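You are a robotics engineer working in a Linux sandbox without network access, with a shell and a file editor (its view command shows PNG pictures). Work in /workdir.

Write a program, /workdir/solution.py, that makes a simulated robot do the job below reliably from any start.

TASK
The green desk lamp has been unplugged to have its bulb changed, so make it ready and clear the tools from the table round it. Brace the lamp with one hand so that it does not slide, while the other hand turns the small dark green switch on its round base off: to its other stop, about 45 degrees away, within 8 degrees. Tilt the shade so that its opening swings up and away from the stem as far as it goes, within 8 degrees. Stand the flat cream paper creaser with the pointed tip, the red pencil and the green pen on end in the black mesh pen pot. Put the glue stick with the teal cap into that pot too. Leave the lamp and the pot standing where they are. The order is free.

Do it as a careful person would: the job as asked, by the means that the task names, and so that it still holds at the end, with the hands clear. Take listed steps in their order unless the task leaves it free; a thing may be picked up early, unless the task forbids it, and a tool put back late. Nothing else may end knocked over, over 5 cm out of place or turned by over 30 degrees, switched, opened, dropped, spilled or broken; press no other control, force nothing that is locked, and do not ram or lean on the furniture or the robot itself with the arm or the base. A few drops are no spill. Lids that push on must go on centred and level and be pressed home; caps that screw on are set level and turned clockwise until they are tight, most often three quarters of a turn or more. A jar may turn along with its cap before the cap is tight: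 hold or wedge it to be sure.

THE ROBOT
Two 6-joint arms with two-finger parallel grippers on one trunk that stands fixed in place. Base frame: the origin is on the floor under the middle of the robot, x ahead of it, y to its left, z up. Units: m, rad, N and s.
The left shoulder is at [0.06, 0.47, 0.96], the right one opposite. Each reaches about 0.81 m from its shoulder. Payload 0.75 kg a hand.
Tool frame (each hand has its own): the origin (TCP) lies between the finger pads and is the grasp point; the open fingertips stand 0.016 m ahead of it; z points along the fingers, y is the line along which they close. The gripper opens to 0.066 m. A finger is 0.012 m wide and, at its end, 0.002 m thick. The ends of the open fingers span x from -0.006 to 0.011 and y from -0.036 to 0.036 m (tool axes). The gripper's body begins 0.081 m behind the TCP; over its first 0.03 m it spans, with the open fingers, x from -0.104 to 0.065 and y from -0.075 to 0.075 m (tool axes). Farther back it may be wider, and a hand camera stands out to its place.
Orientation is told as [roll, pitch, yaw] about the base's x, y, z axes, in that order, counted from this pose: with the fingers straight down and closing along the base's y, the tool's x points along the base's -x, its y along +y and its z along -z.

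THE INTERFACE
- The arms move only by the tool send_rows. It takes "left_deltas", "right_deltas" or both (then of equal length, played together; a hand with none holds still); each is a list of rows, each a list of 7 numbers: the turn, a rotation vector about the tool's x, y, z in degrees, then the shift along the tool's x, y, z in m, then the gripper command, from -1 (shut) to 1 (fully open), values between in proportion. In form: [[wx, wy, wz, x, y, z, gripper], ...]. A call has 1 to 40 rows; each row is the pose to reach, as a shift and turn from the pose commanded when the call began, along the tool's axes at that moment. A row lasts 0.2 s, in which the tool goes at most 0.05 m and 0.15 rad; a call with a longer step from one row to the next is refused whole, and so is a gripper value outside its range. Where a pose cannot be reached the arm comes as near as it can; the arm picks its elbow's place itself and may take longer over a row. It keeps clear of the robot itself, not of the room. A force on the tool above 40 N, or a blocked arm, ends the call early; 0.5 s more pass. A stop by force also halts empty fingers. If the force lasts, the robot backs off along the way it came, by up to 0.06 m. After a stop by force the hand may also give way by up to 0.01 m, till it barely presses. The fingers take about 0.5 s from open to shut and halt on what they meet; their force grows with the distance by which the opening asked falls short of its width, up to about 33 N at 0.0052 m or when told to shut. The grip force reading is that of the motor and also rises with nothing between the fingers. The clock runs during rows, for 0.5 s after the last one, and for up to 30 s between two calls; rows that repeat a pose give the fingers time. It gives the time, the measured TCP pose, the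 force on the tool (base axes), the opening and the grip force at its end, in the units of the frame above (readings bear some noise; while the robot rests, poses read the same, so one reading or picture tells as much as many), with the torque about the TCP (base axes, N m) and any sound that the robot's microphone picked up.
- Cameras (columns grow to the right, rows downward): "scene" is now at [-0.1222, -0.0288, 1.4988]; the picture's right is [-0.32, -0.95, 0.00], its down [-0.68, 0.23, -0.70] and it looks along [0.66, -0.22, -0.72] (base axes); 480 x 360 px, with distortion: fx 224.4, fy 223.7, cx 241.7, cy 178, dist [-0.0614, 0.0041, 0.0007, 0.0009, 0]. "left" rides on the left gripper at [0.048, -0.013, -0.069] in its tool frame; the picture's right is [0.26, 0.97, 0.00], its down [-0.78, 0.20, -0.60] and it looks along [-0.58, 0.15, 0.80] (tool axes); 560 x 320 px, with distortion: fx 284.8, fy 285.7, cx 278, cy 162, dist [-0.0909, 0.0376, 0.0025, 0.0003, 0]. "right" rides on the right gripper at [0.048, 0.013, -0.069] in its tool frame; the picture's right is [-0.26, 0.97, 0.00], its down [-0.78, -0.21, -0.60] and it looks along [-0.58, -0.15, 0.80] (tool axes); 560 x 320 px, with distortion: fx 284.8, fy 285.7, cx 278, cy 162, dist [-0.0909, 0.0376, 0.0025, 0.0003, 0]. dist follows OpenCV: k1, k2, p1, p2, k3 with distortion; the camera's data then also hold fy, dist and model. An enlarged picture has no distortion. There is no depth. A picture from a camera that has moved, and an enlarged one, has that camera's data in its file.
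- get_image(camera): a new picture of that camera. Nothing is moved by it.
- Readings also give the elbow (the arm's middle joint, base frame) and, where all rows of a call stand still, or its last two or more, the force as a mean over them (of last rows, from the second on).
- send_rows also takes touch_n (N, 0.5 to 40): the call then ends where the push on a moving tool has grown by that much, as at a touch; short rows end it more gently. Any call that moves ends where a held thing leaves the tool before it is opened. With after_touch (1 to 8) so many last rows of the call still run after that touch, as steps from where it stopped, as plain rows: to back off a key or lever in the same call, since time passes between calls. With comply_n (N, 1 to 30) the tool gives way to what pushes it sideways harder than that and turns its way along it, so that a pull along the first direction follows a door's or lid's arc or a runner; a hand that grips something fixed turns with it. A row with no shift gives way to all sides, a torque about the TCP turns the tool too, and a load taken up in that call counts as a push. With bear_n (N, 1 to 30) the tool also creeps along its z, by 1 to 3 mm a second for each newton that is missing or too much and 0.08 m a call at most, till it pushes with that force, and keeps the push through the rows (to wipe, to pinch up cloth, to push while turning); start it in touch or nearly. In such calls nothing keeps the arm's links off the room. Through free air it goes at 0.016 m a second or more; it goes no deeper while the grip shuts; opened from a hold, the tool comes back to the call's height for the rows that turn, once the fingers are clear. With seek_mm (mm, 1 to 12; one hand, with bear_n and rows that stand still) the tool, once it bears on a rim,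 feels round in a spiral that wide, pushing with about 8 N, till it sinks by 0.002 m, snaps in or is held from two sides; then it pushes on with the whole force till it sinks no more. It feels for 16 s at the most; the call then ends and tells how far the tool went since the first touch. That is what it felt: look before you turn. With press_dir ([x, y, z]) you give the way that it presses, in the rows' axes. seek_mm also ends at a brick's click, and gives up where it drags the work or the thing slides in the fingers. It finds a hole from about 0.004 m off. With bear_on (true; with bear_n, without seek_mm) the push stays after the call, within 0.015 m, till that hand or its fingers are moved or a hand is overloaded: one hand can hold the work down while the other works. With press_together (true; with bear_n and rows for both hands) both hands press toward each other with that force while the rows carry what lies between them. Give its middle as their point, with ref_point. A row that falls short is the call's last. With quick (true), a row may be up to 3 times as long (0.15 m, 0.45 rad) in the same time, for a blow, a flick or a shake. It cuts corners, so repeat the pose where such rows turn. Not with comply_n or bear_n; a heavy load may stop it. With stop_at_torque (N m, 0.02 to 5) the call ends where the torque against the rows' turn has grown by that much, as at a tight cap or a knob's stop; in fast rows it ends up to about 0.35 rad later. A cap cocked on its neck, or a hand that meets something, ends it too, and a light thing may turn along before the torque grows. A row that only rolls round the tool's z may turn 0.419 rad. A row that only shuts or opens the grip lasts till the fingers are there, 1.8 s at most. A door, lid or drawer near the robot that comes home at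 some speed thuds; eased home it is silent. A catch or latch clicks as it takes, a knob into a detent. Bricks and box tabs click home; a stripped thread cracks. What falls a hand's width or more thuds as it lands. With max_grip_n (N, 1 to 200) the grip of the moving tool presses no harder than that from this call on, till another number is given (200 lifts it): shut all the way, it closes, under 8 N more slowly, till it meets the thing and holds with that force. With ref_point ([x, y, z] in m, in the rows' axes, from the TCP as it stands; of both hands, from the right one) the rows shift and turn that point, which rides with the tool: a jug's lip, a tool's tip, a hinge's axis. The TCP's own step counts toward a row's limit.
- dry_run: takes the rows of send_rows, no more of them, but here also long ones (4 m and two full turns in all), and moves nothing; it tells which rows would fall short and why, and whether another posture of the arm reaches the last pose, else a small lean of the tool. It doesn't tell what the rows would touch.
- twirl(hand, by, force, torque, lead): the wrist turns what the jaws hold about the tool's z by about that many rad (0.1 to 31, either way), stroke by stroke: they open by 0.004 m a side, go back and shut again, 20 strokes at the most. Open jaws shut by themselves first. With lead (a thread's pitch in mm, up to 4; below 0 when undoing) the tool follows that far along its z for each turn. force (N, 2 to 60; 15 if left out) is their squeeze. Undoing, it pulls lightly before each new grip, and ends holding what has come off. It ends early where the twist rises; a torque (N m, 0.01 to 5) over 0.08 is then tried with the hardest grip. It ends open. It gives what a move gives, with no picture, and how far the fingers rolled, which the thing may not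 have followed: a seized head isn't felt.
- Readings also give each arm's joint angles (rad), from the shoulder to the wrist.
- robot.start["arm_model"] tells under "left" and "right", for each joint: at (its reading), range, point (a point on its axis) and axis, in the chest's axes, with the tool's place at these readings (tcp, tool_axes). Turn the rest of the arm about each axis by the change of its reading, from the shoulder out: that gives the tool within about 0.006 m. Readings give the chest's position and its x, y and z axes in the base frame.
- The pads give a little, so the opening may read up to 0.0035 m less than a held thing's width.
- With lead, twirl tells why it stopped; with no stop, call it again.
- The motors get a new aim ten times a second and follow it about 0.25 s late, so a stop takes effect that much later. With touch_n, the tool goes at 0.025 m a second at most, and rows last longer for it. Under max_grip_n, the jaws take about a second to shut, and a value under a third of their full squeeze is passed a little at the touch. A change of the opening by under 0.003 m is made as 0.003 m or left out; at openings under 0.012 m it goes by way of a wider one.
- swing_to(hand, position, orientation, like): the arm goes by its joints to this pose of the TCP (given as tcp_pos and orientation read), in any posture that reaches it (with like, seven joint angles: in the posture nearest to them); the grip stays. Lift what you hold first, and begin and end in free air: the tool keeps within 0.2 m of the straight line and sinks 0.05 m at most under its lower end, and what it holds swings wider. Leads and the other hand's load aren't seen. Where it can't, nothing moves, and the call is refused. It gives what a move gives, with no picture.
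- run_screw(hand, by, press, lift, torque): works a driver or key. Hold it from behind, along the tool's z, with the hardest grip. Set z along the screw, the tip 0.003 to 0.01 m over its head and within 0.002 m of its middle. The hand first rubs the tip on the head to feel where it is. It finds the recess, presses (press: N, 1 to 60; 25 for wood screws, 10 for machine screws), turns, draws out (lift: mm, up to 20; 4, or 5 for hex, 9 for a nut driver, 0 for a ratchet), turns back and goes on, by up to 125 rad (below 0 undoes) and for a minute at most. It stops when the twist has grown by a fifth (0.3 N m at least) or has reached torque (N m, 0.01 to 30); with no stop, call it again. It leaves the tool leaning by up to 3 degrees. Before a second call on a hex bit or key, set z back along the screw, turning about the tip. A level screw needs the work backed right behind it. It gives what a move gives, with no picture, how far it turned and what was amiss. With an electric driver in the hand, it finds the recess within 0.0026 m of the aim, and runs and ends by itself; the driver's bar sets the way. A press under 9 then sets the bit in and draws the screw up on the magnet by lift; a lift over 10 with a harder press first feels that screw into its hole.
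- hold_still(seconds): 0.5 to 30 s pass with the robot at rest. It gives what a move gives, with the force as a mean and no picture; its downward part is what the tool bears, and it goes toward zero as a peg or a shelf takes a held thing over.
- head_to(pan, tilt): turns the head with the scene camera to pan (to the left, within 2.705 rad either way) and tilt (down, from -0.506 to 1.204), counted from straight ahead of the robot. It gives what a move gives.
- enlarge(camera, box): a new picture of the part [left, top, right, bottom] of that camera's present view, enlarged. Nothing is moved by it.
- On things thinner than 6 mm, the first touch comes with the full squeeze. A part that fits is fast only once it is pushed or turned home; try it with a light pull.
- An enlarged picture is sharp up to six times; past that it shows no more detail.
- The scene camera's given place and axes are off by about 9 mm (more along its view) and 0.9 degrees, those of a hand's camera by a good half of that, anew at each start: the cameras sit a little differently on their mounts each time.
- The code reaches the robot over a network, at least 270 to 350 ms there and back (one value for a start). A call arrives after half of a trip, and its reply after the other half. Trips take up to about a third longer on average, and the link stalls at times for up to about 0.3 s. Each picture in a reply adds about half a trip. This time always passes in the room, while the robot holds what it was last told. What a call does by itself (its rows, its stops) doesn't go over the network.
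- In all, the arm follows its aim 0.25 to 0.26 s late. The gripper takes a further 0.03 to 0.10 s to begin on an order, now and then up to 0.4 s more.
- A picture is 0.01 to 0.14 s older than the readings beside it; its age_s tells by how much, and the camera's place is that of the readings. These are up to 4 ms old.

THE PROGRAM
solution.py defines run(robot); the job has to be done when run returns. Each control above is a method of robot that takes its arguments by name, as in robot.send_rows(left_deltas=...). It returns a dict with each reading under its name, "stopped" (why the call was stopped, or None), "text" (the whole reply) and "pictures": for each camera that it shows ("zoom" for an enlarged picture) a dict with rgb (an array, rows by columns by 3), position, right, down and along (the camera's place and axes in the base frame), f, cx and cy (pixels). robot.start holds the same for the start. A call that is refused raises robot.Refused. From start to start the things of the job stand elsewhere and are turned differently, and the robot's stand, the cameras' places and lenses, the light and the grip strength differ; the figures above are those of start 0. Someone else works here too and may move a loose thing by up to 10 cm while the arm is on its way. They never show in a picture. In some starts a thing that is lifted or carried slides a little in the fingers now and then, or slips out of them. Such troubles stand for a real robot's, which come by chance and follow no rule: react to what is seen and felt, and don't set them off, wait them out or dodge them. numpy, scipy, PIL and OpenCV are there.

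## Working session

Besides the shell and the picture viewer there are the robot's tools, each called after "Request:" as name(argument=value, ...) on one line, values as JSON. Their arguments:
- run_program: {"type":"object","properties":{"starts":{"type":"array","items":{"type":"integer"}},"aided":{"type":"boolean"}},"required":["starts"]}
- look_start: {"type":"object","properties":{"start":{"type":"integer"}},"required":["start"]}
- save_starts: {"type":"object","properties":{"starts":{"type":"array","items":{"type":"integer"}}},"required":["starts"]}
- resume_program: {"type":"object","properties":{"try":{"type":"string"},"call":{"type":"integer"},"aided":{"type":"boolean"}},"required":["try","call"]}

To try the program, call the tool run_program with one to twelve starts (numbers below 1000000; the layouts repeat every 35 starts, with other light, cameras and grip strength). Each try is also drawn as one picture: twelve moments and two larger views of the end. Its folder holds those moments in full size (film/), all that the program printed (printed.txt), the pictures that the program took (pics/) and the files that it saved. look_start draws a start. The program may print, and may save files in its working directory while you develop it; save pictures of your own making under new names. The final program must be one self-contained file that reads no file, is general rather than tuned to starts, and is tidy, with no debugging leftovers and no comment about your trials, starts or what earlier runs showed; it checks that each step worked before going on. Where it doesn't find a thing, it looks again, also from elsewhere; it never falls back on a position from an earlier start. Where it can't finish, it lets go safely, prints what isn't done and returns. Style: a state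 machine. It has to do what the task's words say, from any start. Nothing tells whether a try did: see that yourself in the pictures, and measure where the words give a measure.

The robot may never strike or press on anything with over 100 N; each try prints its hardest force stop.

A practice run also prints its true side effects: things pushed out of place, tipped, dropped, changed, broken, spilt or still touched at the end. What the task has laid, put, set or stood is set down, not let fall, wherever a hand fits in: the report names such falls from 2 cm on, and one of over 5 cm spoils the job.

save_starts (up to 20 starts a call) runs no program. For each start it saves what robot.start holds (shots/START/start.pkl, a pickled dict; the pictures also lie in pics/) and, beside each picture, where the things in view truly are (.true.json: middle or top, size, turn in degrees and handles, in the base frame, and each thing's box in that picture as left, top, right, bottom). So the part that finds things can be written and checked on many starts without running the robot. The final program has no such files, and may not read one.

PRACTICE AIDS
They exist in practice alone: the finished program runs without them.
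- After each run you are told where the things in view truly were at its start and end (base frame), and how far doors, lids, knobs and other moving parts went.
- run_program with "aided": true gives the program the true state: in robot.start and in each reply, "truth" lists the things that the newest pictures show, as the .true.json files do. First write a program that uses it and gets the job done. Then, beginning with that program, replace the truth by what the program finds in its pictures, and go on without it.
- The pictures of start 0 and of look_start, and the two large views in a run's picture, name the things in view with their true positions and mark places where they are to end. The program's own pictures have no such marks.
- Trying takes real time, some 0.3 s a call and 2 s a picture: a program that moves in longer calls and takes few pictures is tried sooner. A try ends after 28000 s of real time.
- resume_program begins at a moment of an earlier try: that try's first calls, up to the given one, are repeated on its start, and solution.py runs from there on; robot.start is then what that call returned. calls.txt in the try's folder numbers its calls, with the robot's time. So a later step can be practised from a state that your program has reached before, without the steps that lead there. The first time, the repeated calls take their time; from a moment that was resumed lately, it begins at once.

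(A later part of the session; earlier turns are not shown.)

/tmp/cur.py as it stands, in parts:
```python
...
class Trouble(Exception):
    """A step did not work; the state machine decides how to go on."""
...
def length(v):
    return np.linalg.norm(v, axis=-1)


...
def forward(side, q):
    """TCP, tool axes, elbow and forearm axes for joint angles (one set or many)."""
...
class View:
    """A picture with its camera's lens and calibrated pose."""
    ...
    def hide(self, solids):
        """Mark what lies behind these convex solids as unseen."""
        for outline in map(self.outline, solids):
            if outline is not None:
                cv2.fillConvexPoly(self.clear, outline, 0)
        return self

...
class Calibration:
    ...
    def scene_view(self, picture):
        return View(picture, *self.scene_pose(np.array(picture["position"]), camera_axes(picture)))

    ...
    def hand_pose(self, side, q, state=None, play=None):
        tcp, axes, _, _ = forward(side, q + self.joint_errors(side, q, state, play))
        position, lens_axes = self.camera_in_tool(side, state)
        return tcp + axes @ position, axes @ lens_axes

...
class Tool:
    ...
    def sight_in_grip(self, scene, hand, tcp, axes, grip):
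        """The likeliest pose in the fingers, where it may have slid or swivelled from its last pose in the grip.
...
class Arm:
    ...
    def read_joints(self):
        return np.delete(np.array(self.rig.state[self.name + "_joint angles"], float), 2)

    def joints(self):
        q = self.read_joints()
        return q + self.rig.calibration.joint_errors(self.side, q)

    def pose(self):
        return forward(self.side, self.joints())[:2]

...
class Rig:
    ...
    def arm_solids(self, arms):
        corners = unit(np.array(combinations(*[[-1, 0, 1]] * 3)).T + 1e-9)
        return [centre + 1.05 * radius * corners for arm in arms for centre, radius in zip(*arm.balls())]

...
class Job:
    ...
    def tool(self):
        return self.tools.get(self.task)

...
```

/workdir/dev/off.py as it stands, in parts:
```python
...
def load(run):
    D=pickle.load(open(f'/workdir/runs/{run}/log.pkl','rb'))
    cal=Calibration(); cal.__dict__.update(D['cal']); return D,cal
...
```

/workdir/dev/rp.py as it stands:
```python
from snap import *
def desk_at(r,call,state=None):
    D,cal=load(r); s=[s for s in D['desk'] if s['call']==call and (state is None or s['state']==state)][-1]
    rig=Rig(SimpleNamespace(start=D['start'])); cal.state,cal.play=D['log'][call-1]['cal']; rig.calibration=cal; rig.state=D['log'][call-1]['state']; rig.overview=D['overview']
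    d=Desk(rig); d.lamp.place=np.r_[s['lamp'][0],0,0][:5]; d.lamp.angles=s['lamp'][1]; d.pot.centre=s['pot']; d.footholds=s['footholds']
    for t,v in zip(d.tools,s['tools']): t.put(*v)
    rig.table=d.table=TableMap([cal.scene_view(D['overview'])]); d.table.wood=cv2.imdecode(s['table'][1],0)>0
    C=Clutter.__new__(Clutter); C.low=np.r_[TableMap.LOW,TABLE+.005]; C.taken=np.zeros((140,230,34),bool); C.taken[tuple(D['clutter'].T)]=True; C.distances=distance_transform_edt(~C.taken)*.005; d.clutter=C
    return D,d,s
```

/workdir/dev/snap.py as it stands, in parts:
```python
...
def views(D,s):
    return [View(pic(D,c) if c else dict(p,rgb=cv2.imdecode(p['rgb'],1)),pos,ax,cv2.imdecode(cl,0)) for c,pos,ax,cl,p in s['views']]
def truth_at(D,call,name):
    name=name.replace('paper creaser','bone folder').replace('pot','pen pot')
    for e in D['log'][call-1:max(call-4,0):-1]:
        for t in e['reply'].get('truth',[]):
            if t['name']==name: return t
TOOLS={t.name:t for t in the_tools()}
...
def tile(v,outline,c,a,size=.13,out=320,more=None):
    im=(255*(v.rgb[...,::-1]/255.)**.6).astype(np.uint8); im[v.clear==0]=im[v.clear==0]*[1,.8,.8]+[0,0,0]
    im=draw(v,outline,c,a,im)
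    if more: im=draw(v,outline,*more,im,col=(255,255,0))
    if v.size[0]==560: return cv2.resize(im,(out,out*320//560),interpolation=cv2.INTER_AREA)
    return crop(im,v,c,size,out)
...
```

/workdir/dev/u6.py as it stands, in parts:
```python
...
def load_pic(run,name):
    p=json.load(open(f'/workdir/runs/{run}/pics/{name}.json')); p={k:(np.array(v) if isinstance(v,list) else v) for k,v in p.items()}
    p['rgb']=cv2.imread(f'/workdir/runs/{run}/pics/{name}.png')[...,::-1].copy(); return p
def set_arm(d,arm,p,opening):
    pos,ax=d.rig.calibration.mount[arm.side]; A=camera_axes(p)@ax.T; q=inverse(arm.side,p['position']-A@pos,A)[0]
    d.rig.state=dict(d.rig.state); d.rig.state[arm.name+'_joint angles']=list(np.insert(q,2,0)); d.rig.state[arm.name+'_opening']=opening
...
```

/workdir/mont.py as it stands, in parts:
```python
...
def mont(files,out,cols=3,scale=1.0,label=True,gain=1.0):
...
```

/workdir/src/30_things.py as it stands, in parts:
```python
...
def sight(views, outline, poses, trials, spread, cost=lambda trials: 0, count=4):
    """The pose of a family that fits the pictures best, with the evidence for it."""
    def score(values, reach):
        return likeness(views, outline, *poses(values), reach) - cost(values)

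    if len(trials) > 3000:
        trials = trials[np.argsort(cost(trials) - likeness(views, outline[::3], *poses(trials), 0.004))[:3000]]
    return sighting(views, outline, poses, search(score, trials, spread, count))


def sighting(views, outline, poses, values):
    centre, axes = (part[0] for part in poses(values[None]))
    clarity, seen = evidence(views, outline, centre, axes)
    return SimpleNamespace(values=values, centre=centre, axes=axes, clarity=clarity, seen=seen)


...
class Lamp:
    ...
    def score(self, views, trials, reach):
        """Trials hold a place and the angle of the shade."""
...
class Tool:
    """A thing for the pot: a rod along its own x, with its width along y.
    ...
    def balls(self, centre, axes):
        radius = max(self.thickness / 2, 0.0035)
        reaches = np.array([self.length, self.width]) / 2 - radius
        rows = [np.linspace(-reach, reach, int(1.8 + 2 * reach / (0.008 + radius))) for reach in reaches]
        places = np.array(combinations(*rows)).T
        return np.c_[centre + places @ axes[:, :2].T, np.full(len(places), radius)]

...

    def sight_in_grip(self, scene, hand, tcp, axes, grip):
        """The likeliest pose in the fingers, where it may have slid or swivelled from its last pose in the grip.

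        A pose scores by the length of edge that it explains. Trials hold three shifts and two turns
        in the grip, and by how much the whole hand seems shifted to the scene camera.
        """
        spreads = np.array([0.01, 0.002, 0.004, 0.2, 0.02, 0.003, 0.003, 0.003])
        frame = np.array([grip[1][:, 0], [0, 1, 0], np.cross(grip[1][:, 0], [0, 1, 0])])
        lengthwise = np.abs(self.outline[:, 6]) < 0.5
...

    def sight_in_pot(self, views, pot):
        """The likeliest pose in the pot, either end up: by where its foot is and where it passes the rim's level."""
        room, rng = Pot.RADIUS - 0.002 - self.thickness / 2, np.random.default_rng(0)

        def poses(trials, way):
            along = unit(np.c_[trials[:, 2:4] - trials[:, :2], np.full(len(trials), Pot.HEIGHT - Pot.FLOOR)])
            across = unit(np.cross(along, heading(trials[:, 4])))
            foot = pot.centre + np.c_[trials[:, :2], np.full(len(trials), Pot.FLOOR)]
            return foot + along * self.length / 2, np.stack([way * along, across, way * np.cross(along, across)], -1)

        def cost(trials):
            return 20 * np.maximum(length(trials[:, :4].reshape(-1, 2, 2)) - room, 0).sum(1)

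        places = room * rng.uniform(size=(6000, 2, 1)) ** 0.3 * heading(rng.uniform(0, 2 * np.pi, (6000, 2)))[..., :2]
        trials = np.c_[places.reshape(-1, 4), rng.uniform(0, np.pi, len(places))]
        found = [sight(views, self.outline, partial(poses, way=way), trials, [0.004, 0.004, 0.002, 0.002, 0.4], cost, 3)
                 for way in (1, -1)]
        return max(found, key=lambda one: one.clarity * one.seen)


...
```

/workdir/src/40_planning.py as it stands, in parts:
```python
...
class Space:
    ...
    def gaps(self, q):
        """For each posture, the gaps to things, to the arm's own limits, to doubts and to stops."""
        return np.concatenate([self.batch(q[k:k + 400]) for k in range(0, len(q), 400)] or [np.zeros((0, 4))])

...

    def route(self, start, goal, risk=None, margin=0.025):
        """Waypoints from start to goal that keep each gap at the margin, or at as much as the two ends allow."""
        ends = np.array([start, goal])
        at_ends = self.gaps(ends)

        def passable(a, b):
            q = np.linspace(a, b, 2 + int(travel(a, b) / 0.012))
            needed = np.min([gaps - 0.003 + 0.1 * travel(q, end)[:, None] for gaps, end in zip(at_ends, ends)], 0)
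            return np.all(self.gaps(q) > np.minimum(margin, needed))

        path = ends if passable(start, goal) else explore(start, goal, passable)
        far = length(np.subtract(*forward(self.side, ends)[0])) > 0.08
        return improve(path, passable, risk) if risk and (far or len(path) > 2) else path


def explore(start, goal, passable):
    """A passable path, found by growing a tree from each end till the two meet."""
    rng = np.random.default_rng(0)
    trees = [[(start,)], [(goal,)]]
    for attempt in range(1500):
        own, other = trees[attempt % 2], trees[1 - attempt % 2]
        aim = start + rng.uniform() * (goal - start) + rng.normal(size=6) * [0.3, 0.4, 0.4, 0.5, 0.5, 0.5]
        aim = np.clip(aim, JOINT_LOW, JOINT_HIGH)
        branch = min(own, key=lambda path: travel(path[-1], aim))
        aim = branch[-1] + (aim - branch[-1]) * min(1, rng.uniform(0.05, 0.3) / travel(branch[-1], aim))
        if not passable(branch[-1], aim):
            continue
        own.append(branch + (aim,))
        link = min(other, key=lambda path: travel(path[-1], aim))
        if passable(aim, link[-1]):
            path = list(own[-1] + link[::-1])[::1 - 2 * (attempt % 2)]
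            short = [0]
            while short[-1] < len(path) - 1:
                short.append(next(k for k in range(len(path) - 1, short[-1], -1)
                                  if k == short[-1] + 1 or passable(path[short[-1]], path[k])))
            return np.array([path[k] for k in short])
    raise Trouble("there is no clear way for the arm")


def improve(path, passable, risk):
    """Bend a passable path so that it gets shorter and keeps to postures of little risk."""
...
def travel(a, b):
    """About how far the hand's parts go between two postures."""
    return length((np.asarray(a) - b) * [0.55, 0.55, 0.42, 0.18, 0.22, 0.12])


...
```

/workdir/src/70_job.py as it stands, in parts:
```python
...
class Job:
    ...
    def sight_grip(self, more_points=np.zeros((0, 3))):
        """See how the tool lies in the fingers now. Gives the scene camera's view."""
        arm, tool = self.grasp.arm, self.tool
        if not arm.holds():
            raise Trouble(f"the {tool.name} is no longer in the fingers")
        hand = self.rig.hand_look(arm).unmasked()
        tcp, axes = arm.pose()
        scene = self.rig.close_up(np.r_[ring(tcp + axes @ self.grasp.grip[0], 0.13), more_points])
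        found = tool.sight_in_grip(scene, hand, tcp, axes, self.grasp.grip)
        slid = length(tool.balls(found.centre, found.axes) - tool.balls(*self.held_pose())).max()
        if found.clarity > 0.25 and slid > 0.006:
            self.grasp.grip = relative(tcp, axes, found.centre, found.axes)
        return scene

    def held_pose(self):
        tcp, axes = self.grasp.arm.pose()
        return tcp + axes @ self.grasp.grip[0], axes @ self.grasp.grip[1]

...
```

```bash
cd /workdir && python - <<'E'
p='src/40_planning.py'; s=open(p).read()
old=s[s.index('    def route(self'):s.index('    rng = np.random.default_rng(0)\n    trees')]
new='''    def route(self, start, goal, risk=None):
        """Waypoints from start to goal that keep each gap at a margin, or at as much as the two ends allow.

        Where there is no such way, a smaller margin will do.
        """
        ends = np.array([start, goal])
        at_ends, far = self.gaps(ends), length(np.subtract(*forward(self.side, ends)[0])) > 0.08

        def keeps(margin, a, b):
            q = np.linspace(a, b, 2 + int(travel(a, b) / 0.012))
            needed = [gaps - 0.003 + 4 * margin * travel(q, end)[:, None] for gaps, end in zip(at_ends, ends)]
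            return np.all(self.gaps(q) > np.minimum(margin, np.min(needed, 0)))

        for passable in (partial(keeps, 0.025), partial(keeps, 0.015)):
            path = ends if passable(start, goal) else explore(start, goal, passable)
            if len(path):
                return improve(path, passable, risk) if risk and (far or len(path) > 2) else path
        raise Trouble("there is no clear way for the arm")


def explore(start, goal, passable):
    """A passable path, found by growing a tree from each end till the two meet; it is empty if they don't."""
'''
s=s.replace(old,new)
s=s.replace('''            return np.array([path[k] for k in short])
    raise Trouble("there is no clear way for the arm")
''','''            return np.array([path[k] for k in short])
    return []
''')
open(p,'w').write(s)
E
cd dev; cat >> u6.py <<'E'
    t=time.process_time(); p=sp.route(arm.joints(),plan.q[0],partial(d.drop_risk,arm,grip)); print(time.process_time()-t)
    for q in np.concatenate([np.linspace(a,b,2+int(travel(a,b)/0.06)) for a,b in zip(p,p[1:])]): print((1000*forward(arm.side,q)[0]).round(),(1000*sp.gaps(q[None])[0]).round())
E
python u6.py
```

```text
[0.274 0.102 0.829] [ 1.168  0.441  1.788 -0.335  0.921  1.756]
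[0.293 0.56  1.424 1.126 1.584 1.027] [[  50.13   204.217    3.009 1000.   ]
 [  33.944  132.754   34.042 1000.   ]]
6 2.3989987549999996
4 7.5023745900000005
7.909603896
[274. 102. 829.] [  50.  204.    3. 1000.]
[287. 148. 834.] [  56.  210.    6. 1000.]
[292. 192. 841.] [  52.  192.   30. 1000.]
[292. 192. 841.] [  52.  192.   30. 1000.]
[306. 199. 845.] [  44.  197.   24. 1000.]
[321. 206. 850.] [  49.  203.   22. 1000.]
[336. 212. 857.] [  58.  197.   17. 1000.]
[336. 212. 857.] [  58.  197.   17. 1000.]
[341. 221. 852.] [  46.  192.   17. 1000.]
[347. 228. 847.] [  36.  187.   16. 1000.]
[353. 235. 845.] [  27.  182.   21. 1000.]
[353. 235. 845.] [  27.  182.   21. 1000.]
[358. 226. 858.] [  25.  172.   23. 1000.]
[367. 218. 875.] [  30.  162.   19. 1000.]
[367. 218. 875.] [  30.  162.   19. 1000.]
[379. 203. 907.] [  57.  154.   25. 1000.]
[394. 193. 944.] [  49.  146.   30. 1000.]
[394. 193. 944.] [  49.  146.   30. 1000.]
[414. 179. 963.] [  17.  139.   41. 1000.]
[436. 168. 984.] [  34.  133.   34. 1000.]
```

```bash
cd /workdir/dev && ls ../runs/037_start259/pics | grep png | sed -n '/^23[0-9]/,/^28/p' | tr '\n' ' '; cat > u7.py <<'E'
from u6 import *
D,d,s=desk_at('039_start259',210,'aim'); arm=d.rig.arms['right']; grip0=s['grasp'][1]; tool=d.tools[2]; cal=d.rig.calibration
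print(grip0[0],d.pot.centre); ims=[]
for n in map(int,sys.argv[1:]):
    hp=load_pic('037_start259',f'{n}_right'); sp=load_pic('037_start259',f'{n+1}_zoom'); set_arm(d,arm,hp,0.02)
    hand=View(hp,*cal.hand_pose(arm.side,arm.read_joints())); scene=cal.scene_view(sp).hide(d.rig.arm_solids(d.arms))
    tcp,axes=arm.pose(); f=tool.sight_in_grip(scene,hand,tcp,axes,grip0)
    foot=lambda c,a:(1000*(min(c+np.outer([-.5,.5],tool.length*a[:,0]),key=lambda e:e[2])-d.pot.centre)).round()
    print(n,tcp,'nominal foot',foot(tcp+axes@grip0[0],axes@grip0[1]),'found',foot(f.centre,f.axes),round(f.clarity,2),(1000*f.values*[1,1,1,.0573,.0573,1,1,1]).round())
    for v in (hand,scene): ims.append(tile(v,tool.outline,tcp+axes@grip0[0],axes@grip0[1],.14,400,(f.centre,f.axes)))
mont(ims,'/workdir/v/a.png',4)
E
```

```text
233_right.png 234_zoom.png 239_right.png 240_zoom.png 244_right.png 245_zoom.png 249_right.png 250_zoom.png 254_right.png 255_zoom.png 259_right.png 260_zoom.png 264_right.png 265_zoom.png 270_right.png 271_zoom.png 276_right.png 277_zoom.png 283_zoom.png 
```

```bash
cd /workdir/dev && python u7.py 239 244 249 254 259 264
```

```text
[0.064 0.    0.014] [0.287 0.187 0.75 ]
239 [ 0.503 -0.341  0.829] nominal foot [ 248. -664.   27.] found [ 196. -450.   63.] 0.44 [-56.   0.   1.  15.  -0.  -2.   2.  -0.]
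244 [0.289 0.193 1.027] nominal foot [  2.  14. 253.] found [  2.  12. 252.] 0.04 [-2. -0. -1. -0. -0. -1. -2. -1.]
249 [0.287 0.192 0.995] nominal foot [  0.  13. 220.] found [ -0.  12. 219.] 0.07 [-2. -0. -1.  0.  0. -0.  0. -0.]
254 [0.287 0.193 1.023] nominal foot [  0.  14. 248.] found [ -0.  13. 247.] 0.11 [-1. -0. -1. -0.  0. -0.  0.  0.]
259 [0.287 0.192 0.995] nominal foot [  1.  13. 220.] found [  0.  12. 219.] 0.08 [-1. -0. -1.  0. -0.  1.  0.  1.]
264 [0.288 0.194 1.024] nominal foot [  1.  14. 250.] found [  1.  13. 249.] 0.07 [-1. -0. -2.  0.  0. -0. -2. -1.]
```

View /workdir/v/a.png

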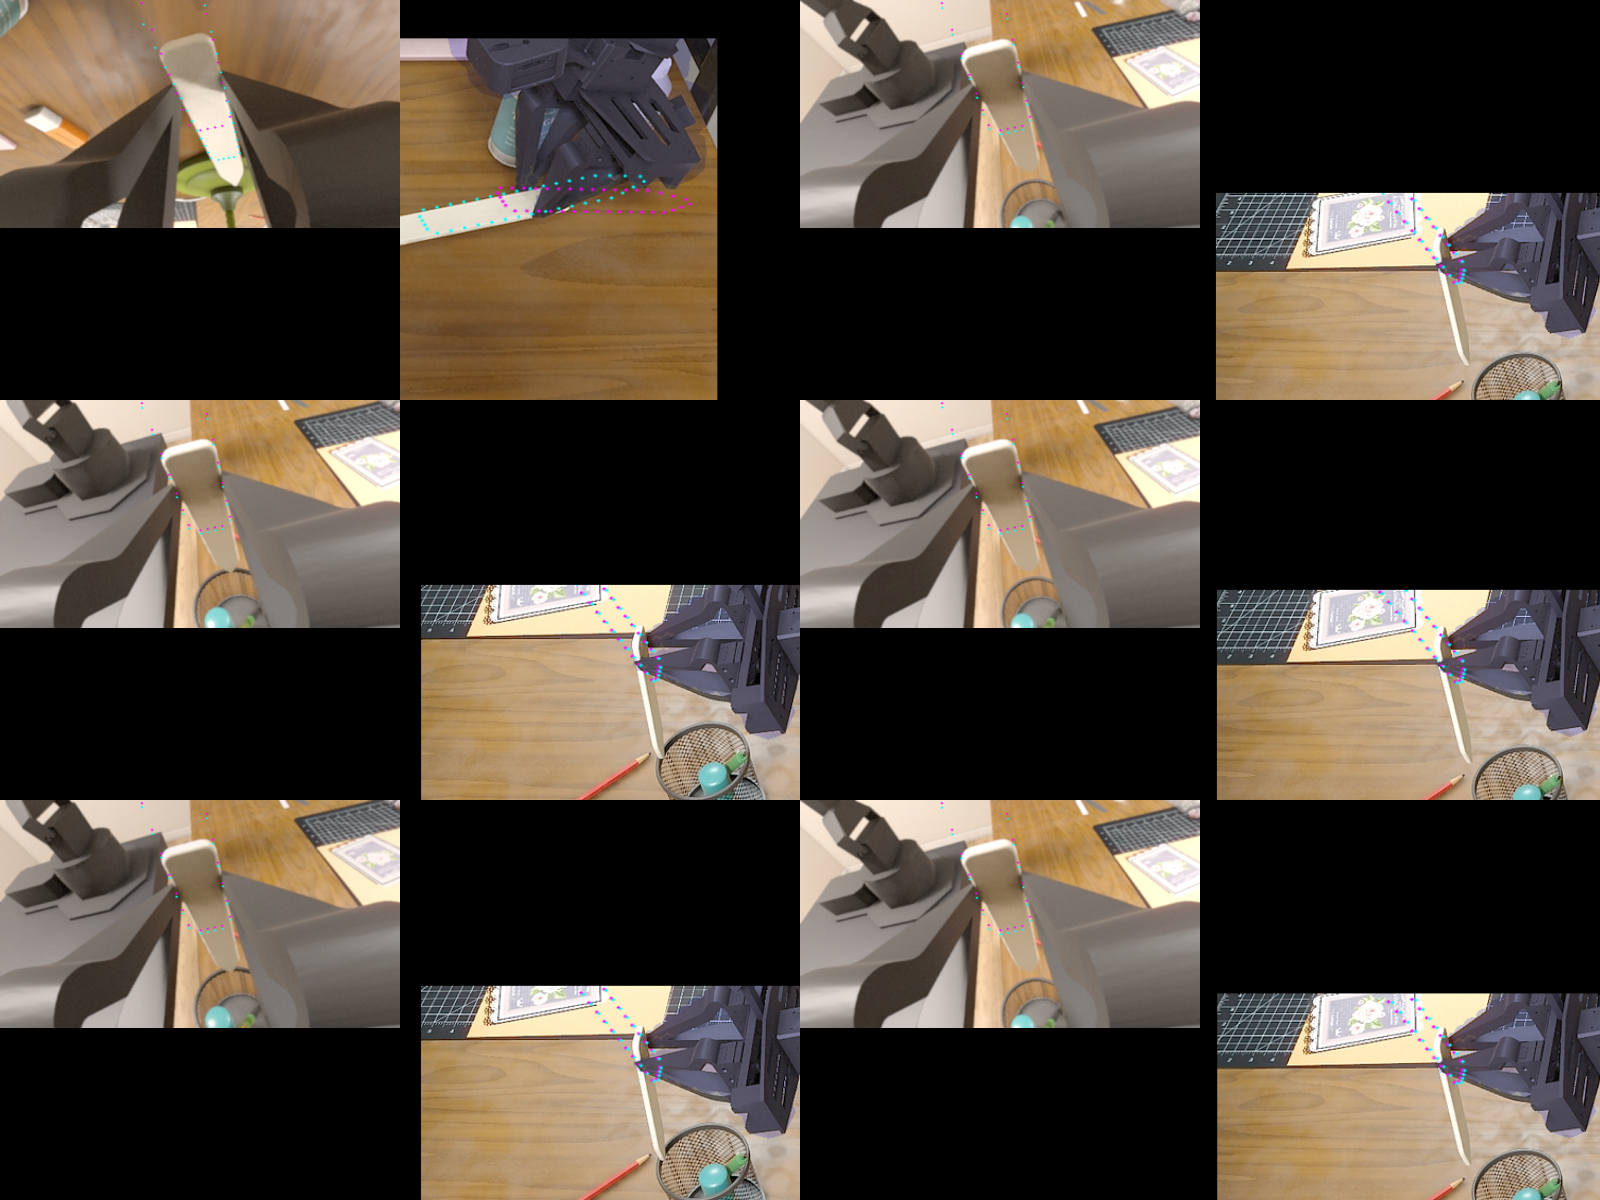

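```bash
cd /workdir/dev && sed -i 's/^print(grip0\[0\],d.pot.centre); ims=\[\]/F=about_z(np.pi); grip0=(PADS+F@(grip0[0]-PADS),F@grip0[1]); print(grip0,d.pot.centre); ims=[]/' u7.py && python u7.py 239 244 249 254 259 264
```

```text
(array([-0.056,  0.   ,  0.014]), array([[-1.,  0.,  0.],
       [ 0.,  1.,  0.],
       [ 0.,  0., -1.]])) [0.287 0.187 0.75 ]
239 [ 0.503 -0.341  0.829] nominal foot [ 221. -551.   58.] found [ 181. -387.   63.] 0.62 [ 0.  0. -1. 16.  0. -2.  1. -1.]
244 [0.289 0.193 1.027] nominal foot [  4. -17. 137.] found [  3.  36. 133.] 0.05 [ 1.  0. -1. 21. -1. -1.  2. -1.]
249 [0.287 0.192 0.995] nominal foot [  2. -15. 104.] found [  1.  38. 101.] 0.08 [ 1.  0. -0. 21. -1. -2.  1. -0.]
254 [0.287 0.193 1.023] nominal foot [  2. -17. 133.] found [  0.  36. 128.] 0.08 [ 1.  0. -1. 21. -1. -1.  2. -1.]
259 [0.287 0.192 0.995] nominal foot [  2. -16. 104.] found [  1.  37. 101.] 0.1 [ 1.  0. -1. 21. -0. -2.  1. -1.]
264 [0.288 0.194 1.024] nominal foot [  2. -16. 134.] found [  1.  37. 130.] 0.09 [ 1.  0. -0. 21. -1. -1.  1. -0.]
```

View /workdir/v/a.png

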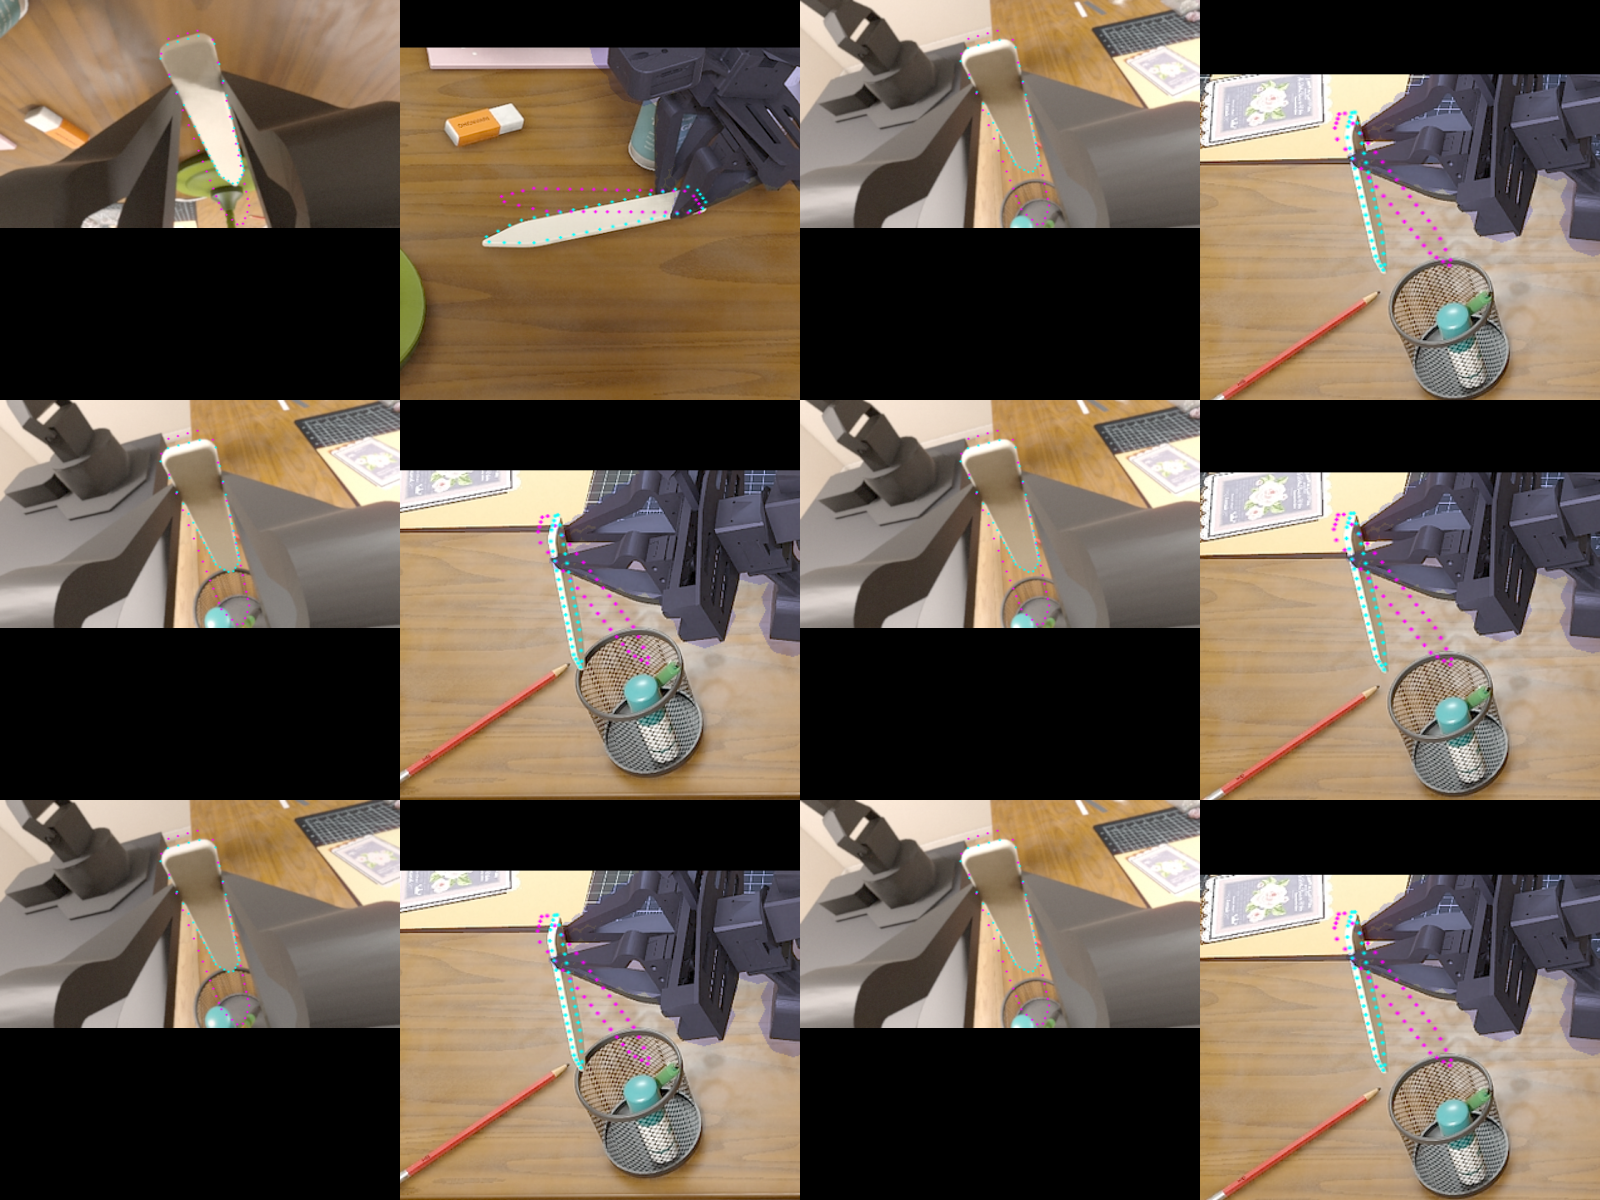

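```bash
cd /workdir && grep -n "^def contrast" -A32 src/20_views.py; grep -n "^def evidence" -A14 src/20_views.py;  grep -n "^def sighting" -A12 src/20_views.py; cd dev; cat > u8.py <<'E'
from snap import *
import inspect,textwrap,re
src=open('/workdir/src/30_things.py').read(); m=src[src.index('    def sight_in_grip'):src.index('    def sight_in_pot')]
m=textwrap.dedent(m).replace("    return sighting(","    self.gain=gain; self.moved=moved; self.sc=score(np.array([still, moved]), 0.002)\n    return sighting(")
exec(m); Tool.sight_in_grip=sight_in_grip
n=0
for r in sys.argv[1:]:
    D,cal=load(r)
    for s in D.get('snap',[]):
        if s['kind']!='grip' or len(s['args'])!=3: continue
        n+=1
        if s['found']['clarity']>0.32: continue
        t=TOOLS[s['name']]; V=views(D,s); tcp,axes,grip=s['args']; f=t.sight_in_grip(*V,tcp,axes,grip)
        was=(tcp+axes@grip[0],axes@grip[1]); slid=length(t.balls(f.centre,f.axes)-t.balls(*was)).max()
        T=truth_at(D,s['call'],s['name']); tl=lambda a:np.degrees(np.arccos(abs(a[2,2]))).round()
        print(r[:3],r[9:],s['call'],s['name'][:6],'c%.2f gain%.3f'%(f.clarity,t.gain),t.sc,'slid%.0f'%(slid*1000),(1000*t.moved*[1,1,1,.0573,.0573,1,1,1]).round().astype(int)[:5],
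              *([] if T is None else ['err was %.0f now %.0f'%(1000*length(was[0]-T['centre']),1000*length(f.centre-T['centre'])),'tilt',tl(was[1]),tl(f.axes),T['tilt']]),flush=True)
print('total',n)
E
export OMP_NUM_THREADS=1; cd ../runs; A=$(ls -d 019_* 020_* 021_*); B=$(ls -d 022_* 025_* 029_* 030_* 033_* 034_* 036_* 039_*); cd ../dev
(timeout 550 python u8.py $A > /tmp/a.txt 2>&1 &); timeout 550 python u8.py $B > /tmp/b.txt 2>&1; sleep 10; cat /tmp/a.txt /tmp/b.txt > /tmp/c.txt; wc -l /tmp/c.txt; grep total /tmp/c.txt; grep -v -e 'slid[0-5] ' /tmp/c.txt | sed 's/  */ /g' | cut -c1-150
```

```text
147 /tmp/c.txt
total 305
total 571
020 115 235 paper c0.31 gain0.001 [0.092 0.093] slid6 [ 1 0 -1 2 0] err was 5 now 3 tilt 82.0 83.0 83
020 117 211 paper c0.31 gain0.199 [0.104 0.303] slid12 [3 0 0 5 0] err was 5 now 2 tilt 81.0 87.0 88
020 118 220 paper c0.26 gain0.109 [0.055 0.165] slid10 [-6 1 -2 3 0] err was 9 now 5 tilt 90.0 87.0 91
021 156 177 pen c0.12 gain0.028 [0.17 0.198] slid6 [-2 1 0 3 1] err was 7 now 8 tilt 81.0 83.0 81
total 305
022 135 258 paper c0.30 gain0.206 [-0.035 0.171] slid15 [ 0 0 -1 7 1] err was 4 now 2 tilt 83.0 89.0 91
022 138 179 paper c0.18 gain0.008 [0.143 0.151] slid6 [-1 0 1 3 0] err was 8 now 7 tilt 88.0 90.0 90
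022 138 183 paper c0.13 gain-0.006 [0.151 0.145] slid6 [-1 0 0 3 -1] err was 8 now 8 tilt 87.0 90.0 90
025 138 210 paper c0.18 gain0.058 [0.003 0.061] slid11 [0 0 2 5 0] err was 6 now 8 tilt 87.0 82.0 84
029 241 176 pen c0.08 gain0.132 [0.113 0.245] slid15 [ 0 0 0 -8 0] err was 6 now 5 tilt 84.0 89.0 91
033 275 251 paper c0.16 gain0.001 [0.056 0.057] slid6 [-3 0 1 1 -1] err was 5 now 4 tilt 84.0 83.0 84
034 271 259 paper c-0.02 gain0.005 [0.089 0.093] slid6 [ 0 0 -1 3 -1] err was 10 now 9 tilt 88.0 89.0 90
034 271 264 paper c0.05 gain0.002 [0.116 0.118] slid6 [1 0 0 3 0] err was 9 now 7 tilt 90.0 88.0 92
034 271 268 paper c0.09 gain0.002 [0.113 0.115] slid6 [ 2 -1 -3 2 0] err was 10 now 7 tilt 90.0 88.0 93
034 271 271 paper c0.09 gain0.077 [0.081 0.158] slid7 [ 0 0 -1 3 -1] err was 9 now 7 tilt 90.0 87.0 93
036 250 182 pen c0.29 gain0.020 [0.173 0.193] slid6 [ 0 0 -1 3 1] err was 6 now 7 tilt 81.0 84.0 81
039 311 255 paper c0.31 gain0.014 [0.178 0.191] slid6 [ 1 1 2 2 -1] err was 5 now 7 tilt 82.0 83.0 82
039 311 260 paper c0.32 gain-0.003 [0.185 0.183] slid6 [ 1 1 2 1 -1] err was 5 now 6 tilt 82.0 83.0 83
total 571
```

```bash
cd /workdir && python - <<'E'
p='src/70_job.py'; s=open(p).read()
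old='''        slid = length(tool.balls(found.centre, found.axes) - tool.balls(*self.held_pose())).max()
        if found.clarity > 0.25 and slid > 0.006:
'''
new='''        if length(tool.balls(found.centre, found.axes) - tool.balls(*self.held_pose())).max() > 0.006:
'''
assert old in s; open(p,'w').write(s.replace(old,new))
E
cat src/*.py > solution.py && cp solution.py dev/final_040.py && python -m py_compile solution.py && awk 'length>120' solution.py | wc -l && diff dev/final_035.py solution.py; md5sum solution.py; cd dev; OMP_NUM_THREADS=1 timeout 300 python u2.py 025_start143 025_start153 022_start131 | cut -c1-200
```

```text
0
1104,1105c1104,1108
<     def route(self, start, goal, risk=None, margin=0.025):
<         """Waypoints from start to goal that keep each gap at the margin, or at as much as the two ends allow."""
---
>     def route(self, start, goal, risk=None):
>         """Waypoints from start to goal that keep each gap at a margin, or at as much as the two ends allow.
> 
>         Where there is no such way, a smaller margin will do.
>         """
1107c1110
<         at_ends = self.gaps(ends)
---
>         at_ends, far = self.gaps(ends), length(np.subtract(*forward(self.side, ends)[0])) > 0.08
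1109c1112
<         def passable(a, b):
---
>         def keeps(margin, a, b):
1111,1112c1114,1115
<             needed = np.min([gaps - 0.003 + 0.1 * travel(q, end)[:, None] for gaps, end in zip(at_ends, ends)], 0)
<             return np.all(self.gaps(q) > np.minimum(margin, needed))
---
>             needed = [gaps - 0.003 + 4 * margin * travel(q, end)[:, None] for gaps, end in zip(at_ends, ends)]
>             return np.all(self.gaps(q) > np.minimum(margin, np.min(needed, 0)))
1114,1116c1117,1121
<         path = ends if passable(start, goal) else explore(start, goal, passable)
<         far = length(np.subtract(*forward(self.side, ends)[0])) > 0.08
<         return improve(path, passable, risk) if risk and (far or len(path) > 2) else path
---
>         for passable in (partial(keeps, 0.025), partial(keeps, 0.015)):
>             path = ends if passable(start, goal) else explore(start, goal, passable)
>             if len(path):
>                 return improve(path, passable, risk) if risk and (far or len(path) > 2) else path
>         raise Trouble("there is no clear way for the arm")
1120c1125
<     """A passable path, found by growing a tree from each end till the two meet."""
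---
>     """A passable path, found by growing a tree from each end till the two meet; it is empty if they don't."""
1140c1145
<     raise Trouble("there is no clear way for the arm")
---
>     return []
1910,1911c1915
<         slid = length(tool.balls(found.centre, found.axes) - tool.balls(*self.held_pose())).max()
<         if found.clarity > 0.25 and slid > 0.006:
---
>         if length(tool.balls(found.centre, found.axes) - tool.balls(*self.held_pose())).max() > 0.006:
8625dfee1bba210e083ba7dadcce8eb1  solution.py
025_start153 236 enter paper creaser [  34.  111.   15. 1000.] [   1.469    0.629   15.456  111.086   14.678 1000.   ] [   1.703    0.62    24.851  111.086   14.678 1000.   ]
025_start153 359 enter paper creaser [  33.   55.   12. 1000.] [   2.63     0.988   15.62    54.729   11.925 1000.   ] [   3.153    0.954   28.631   54.729   12.139 1000.   ]
52 time 18.49464800600002 20.02052324499997 len 0.7095552403898316 0.7048657864020338 fails 0 0
```

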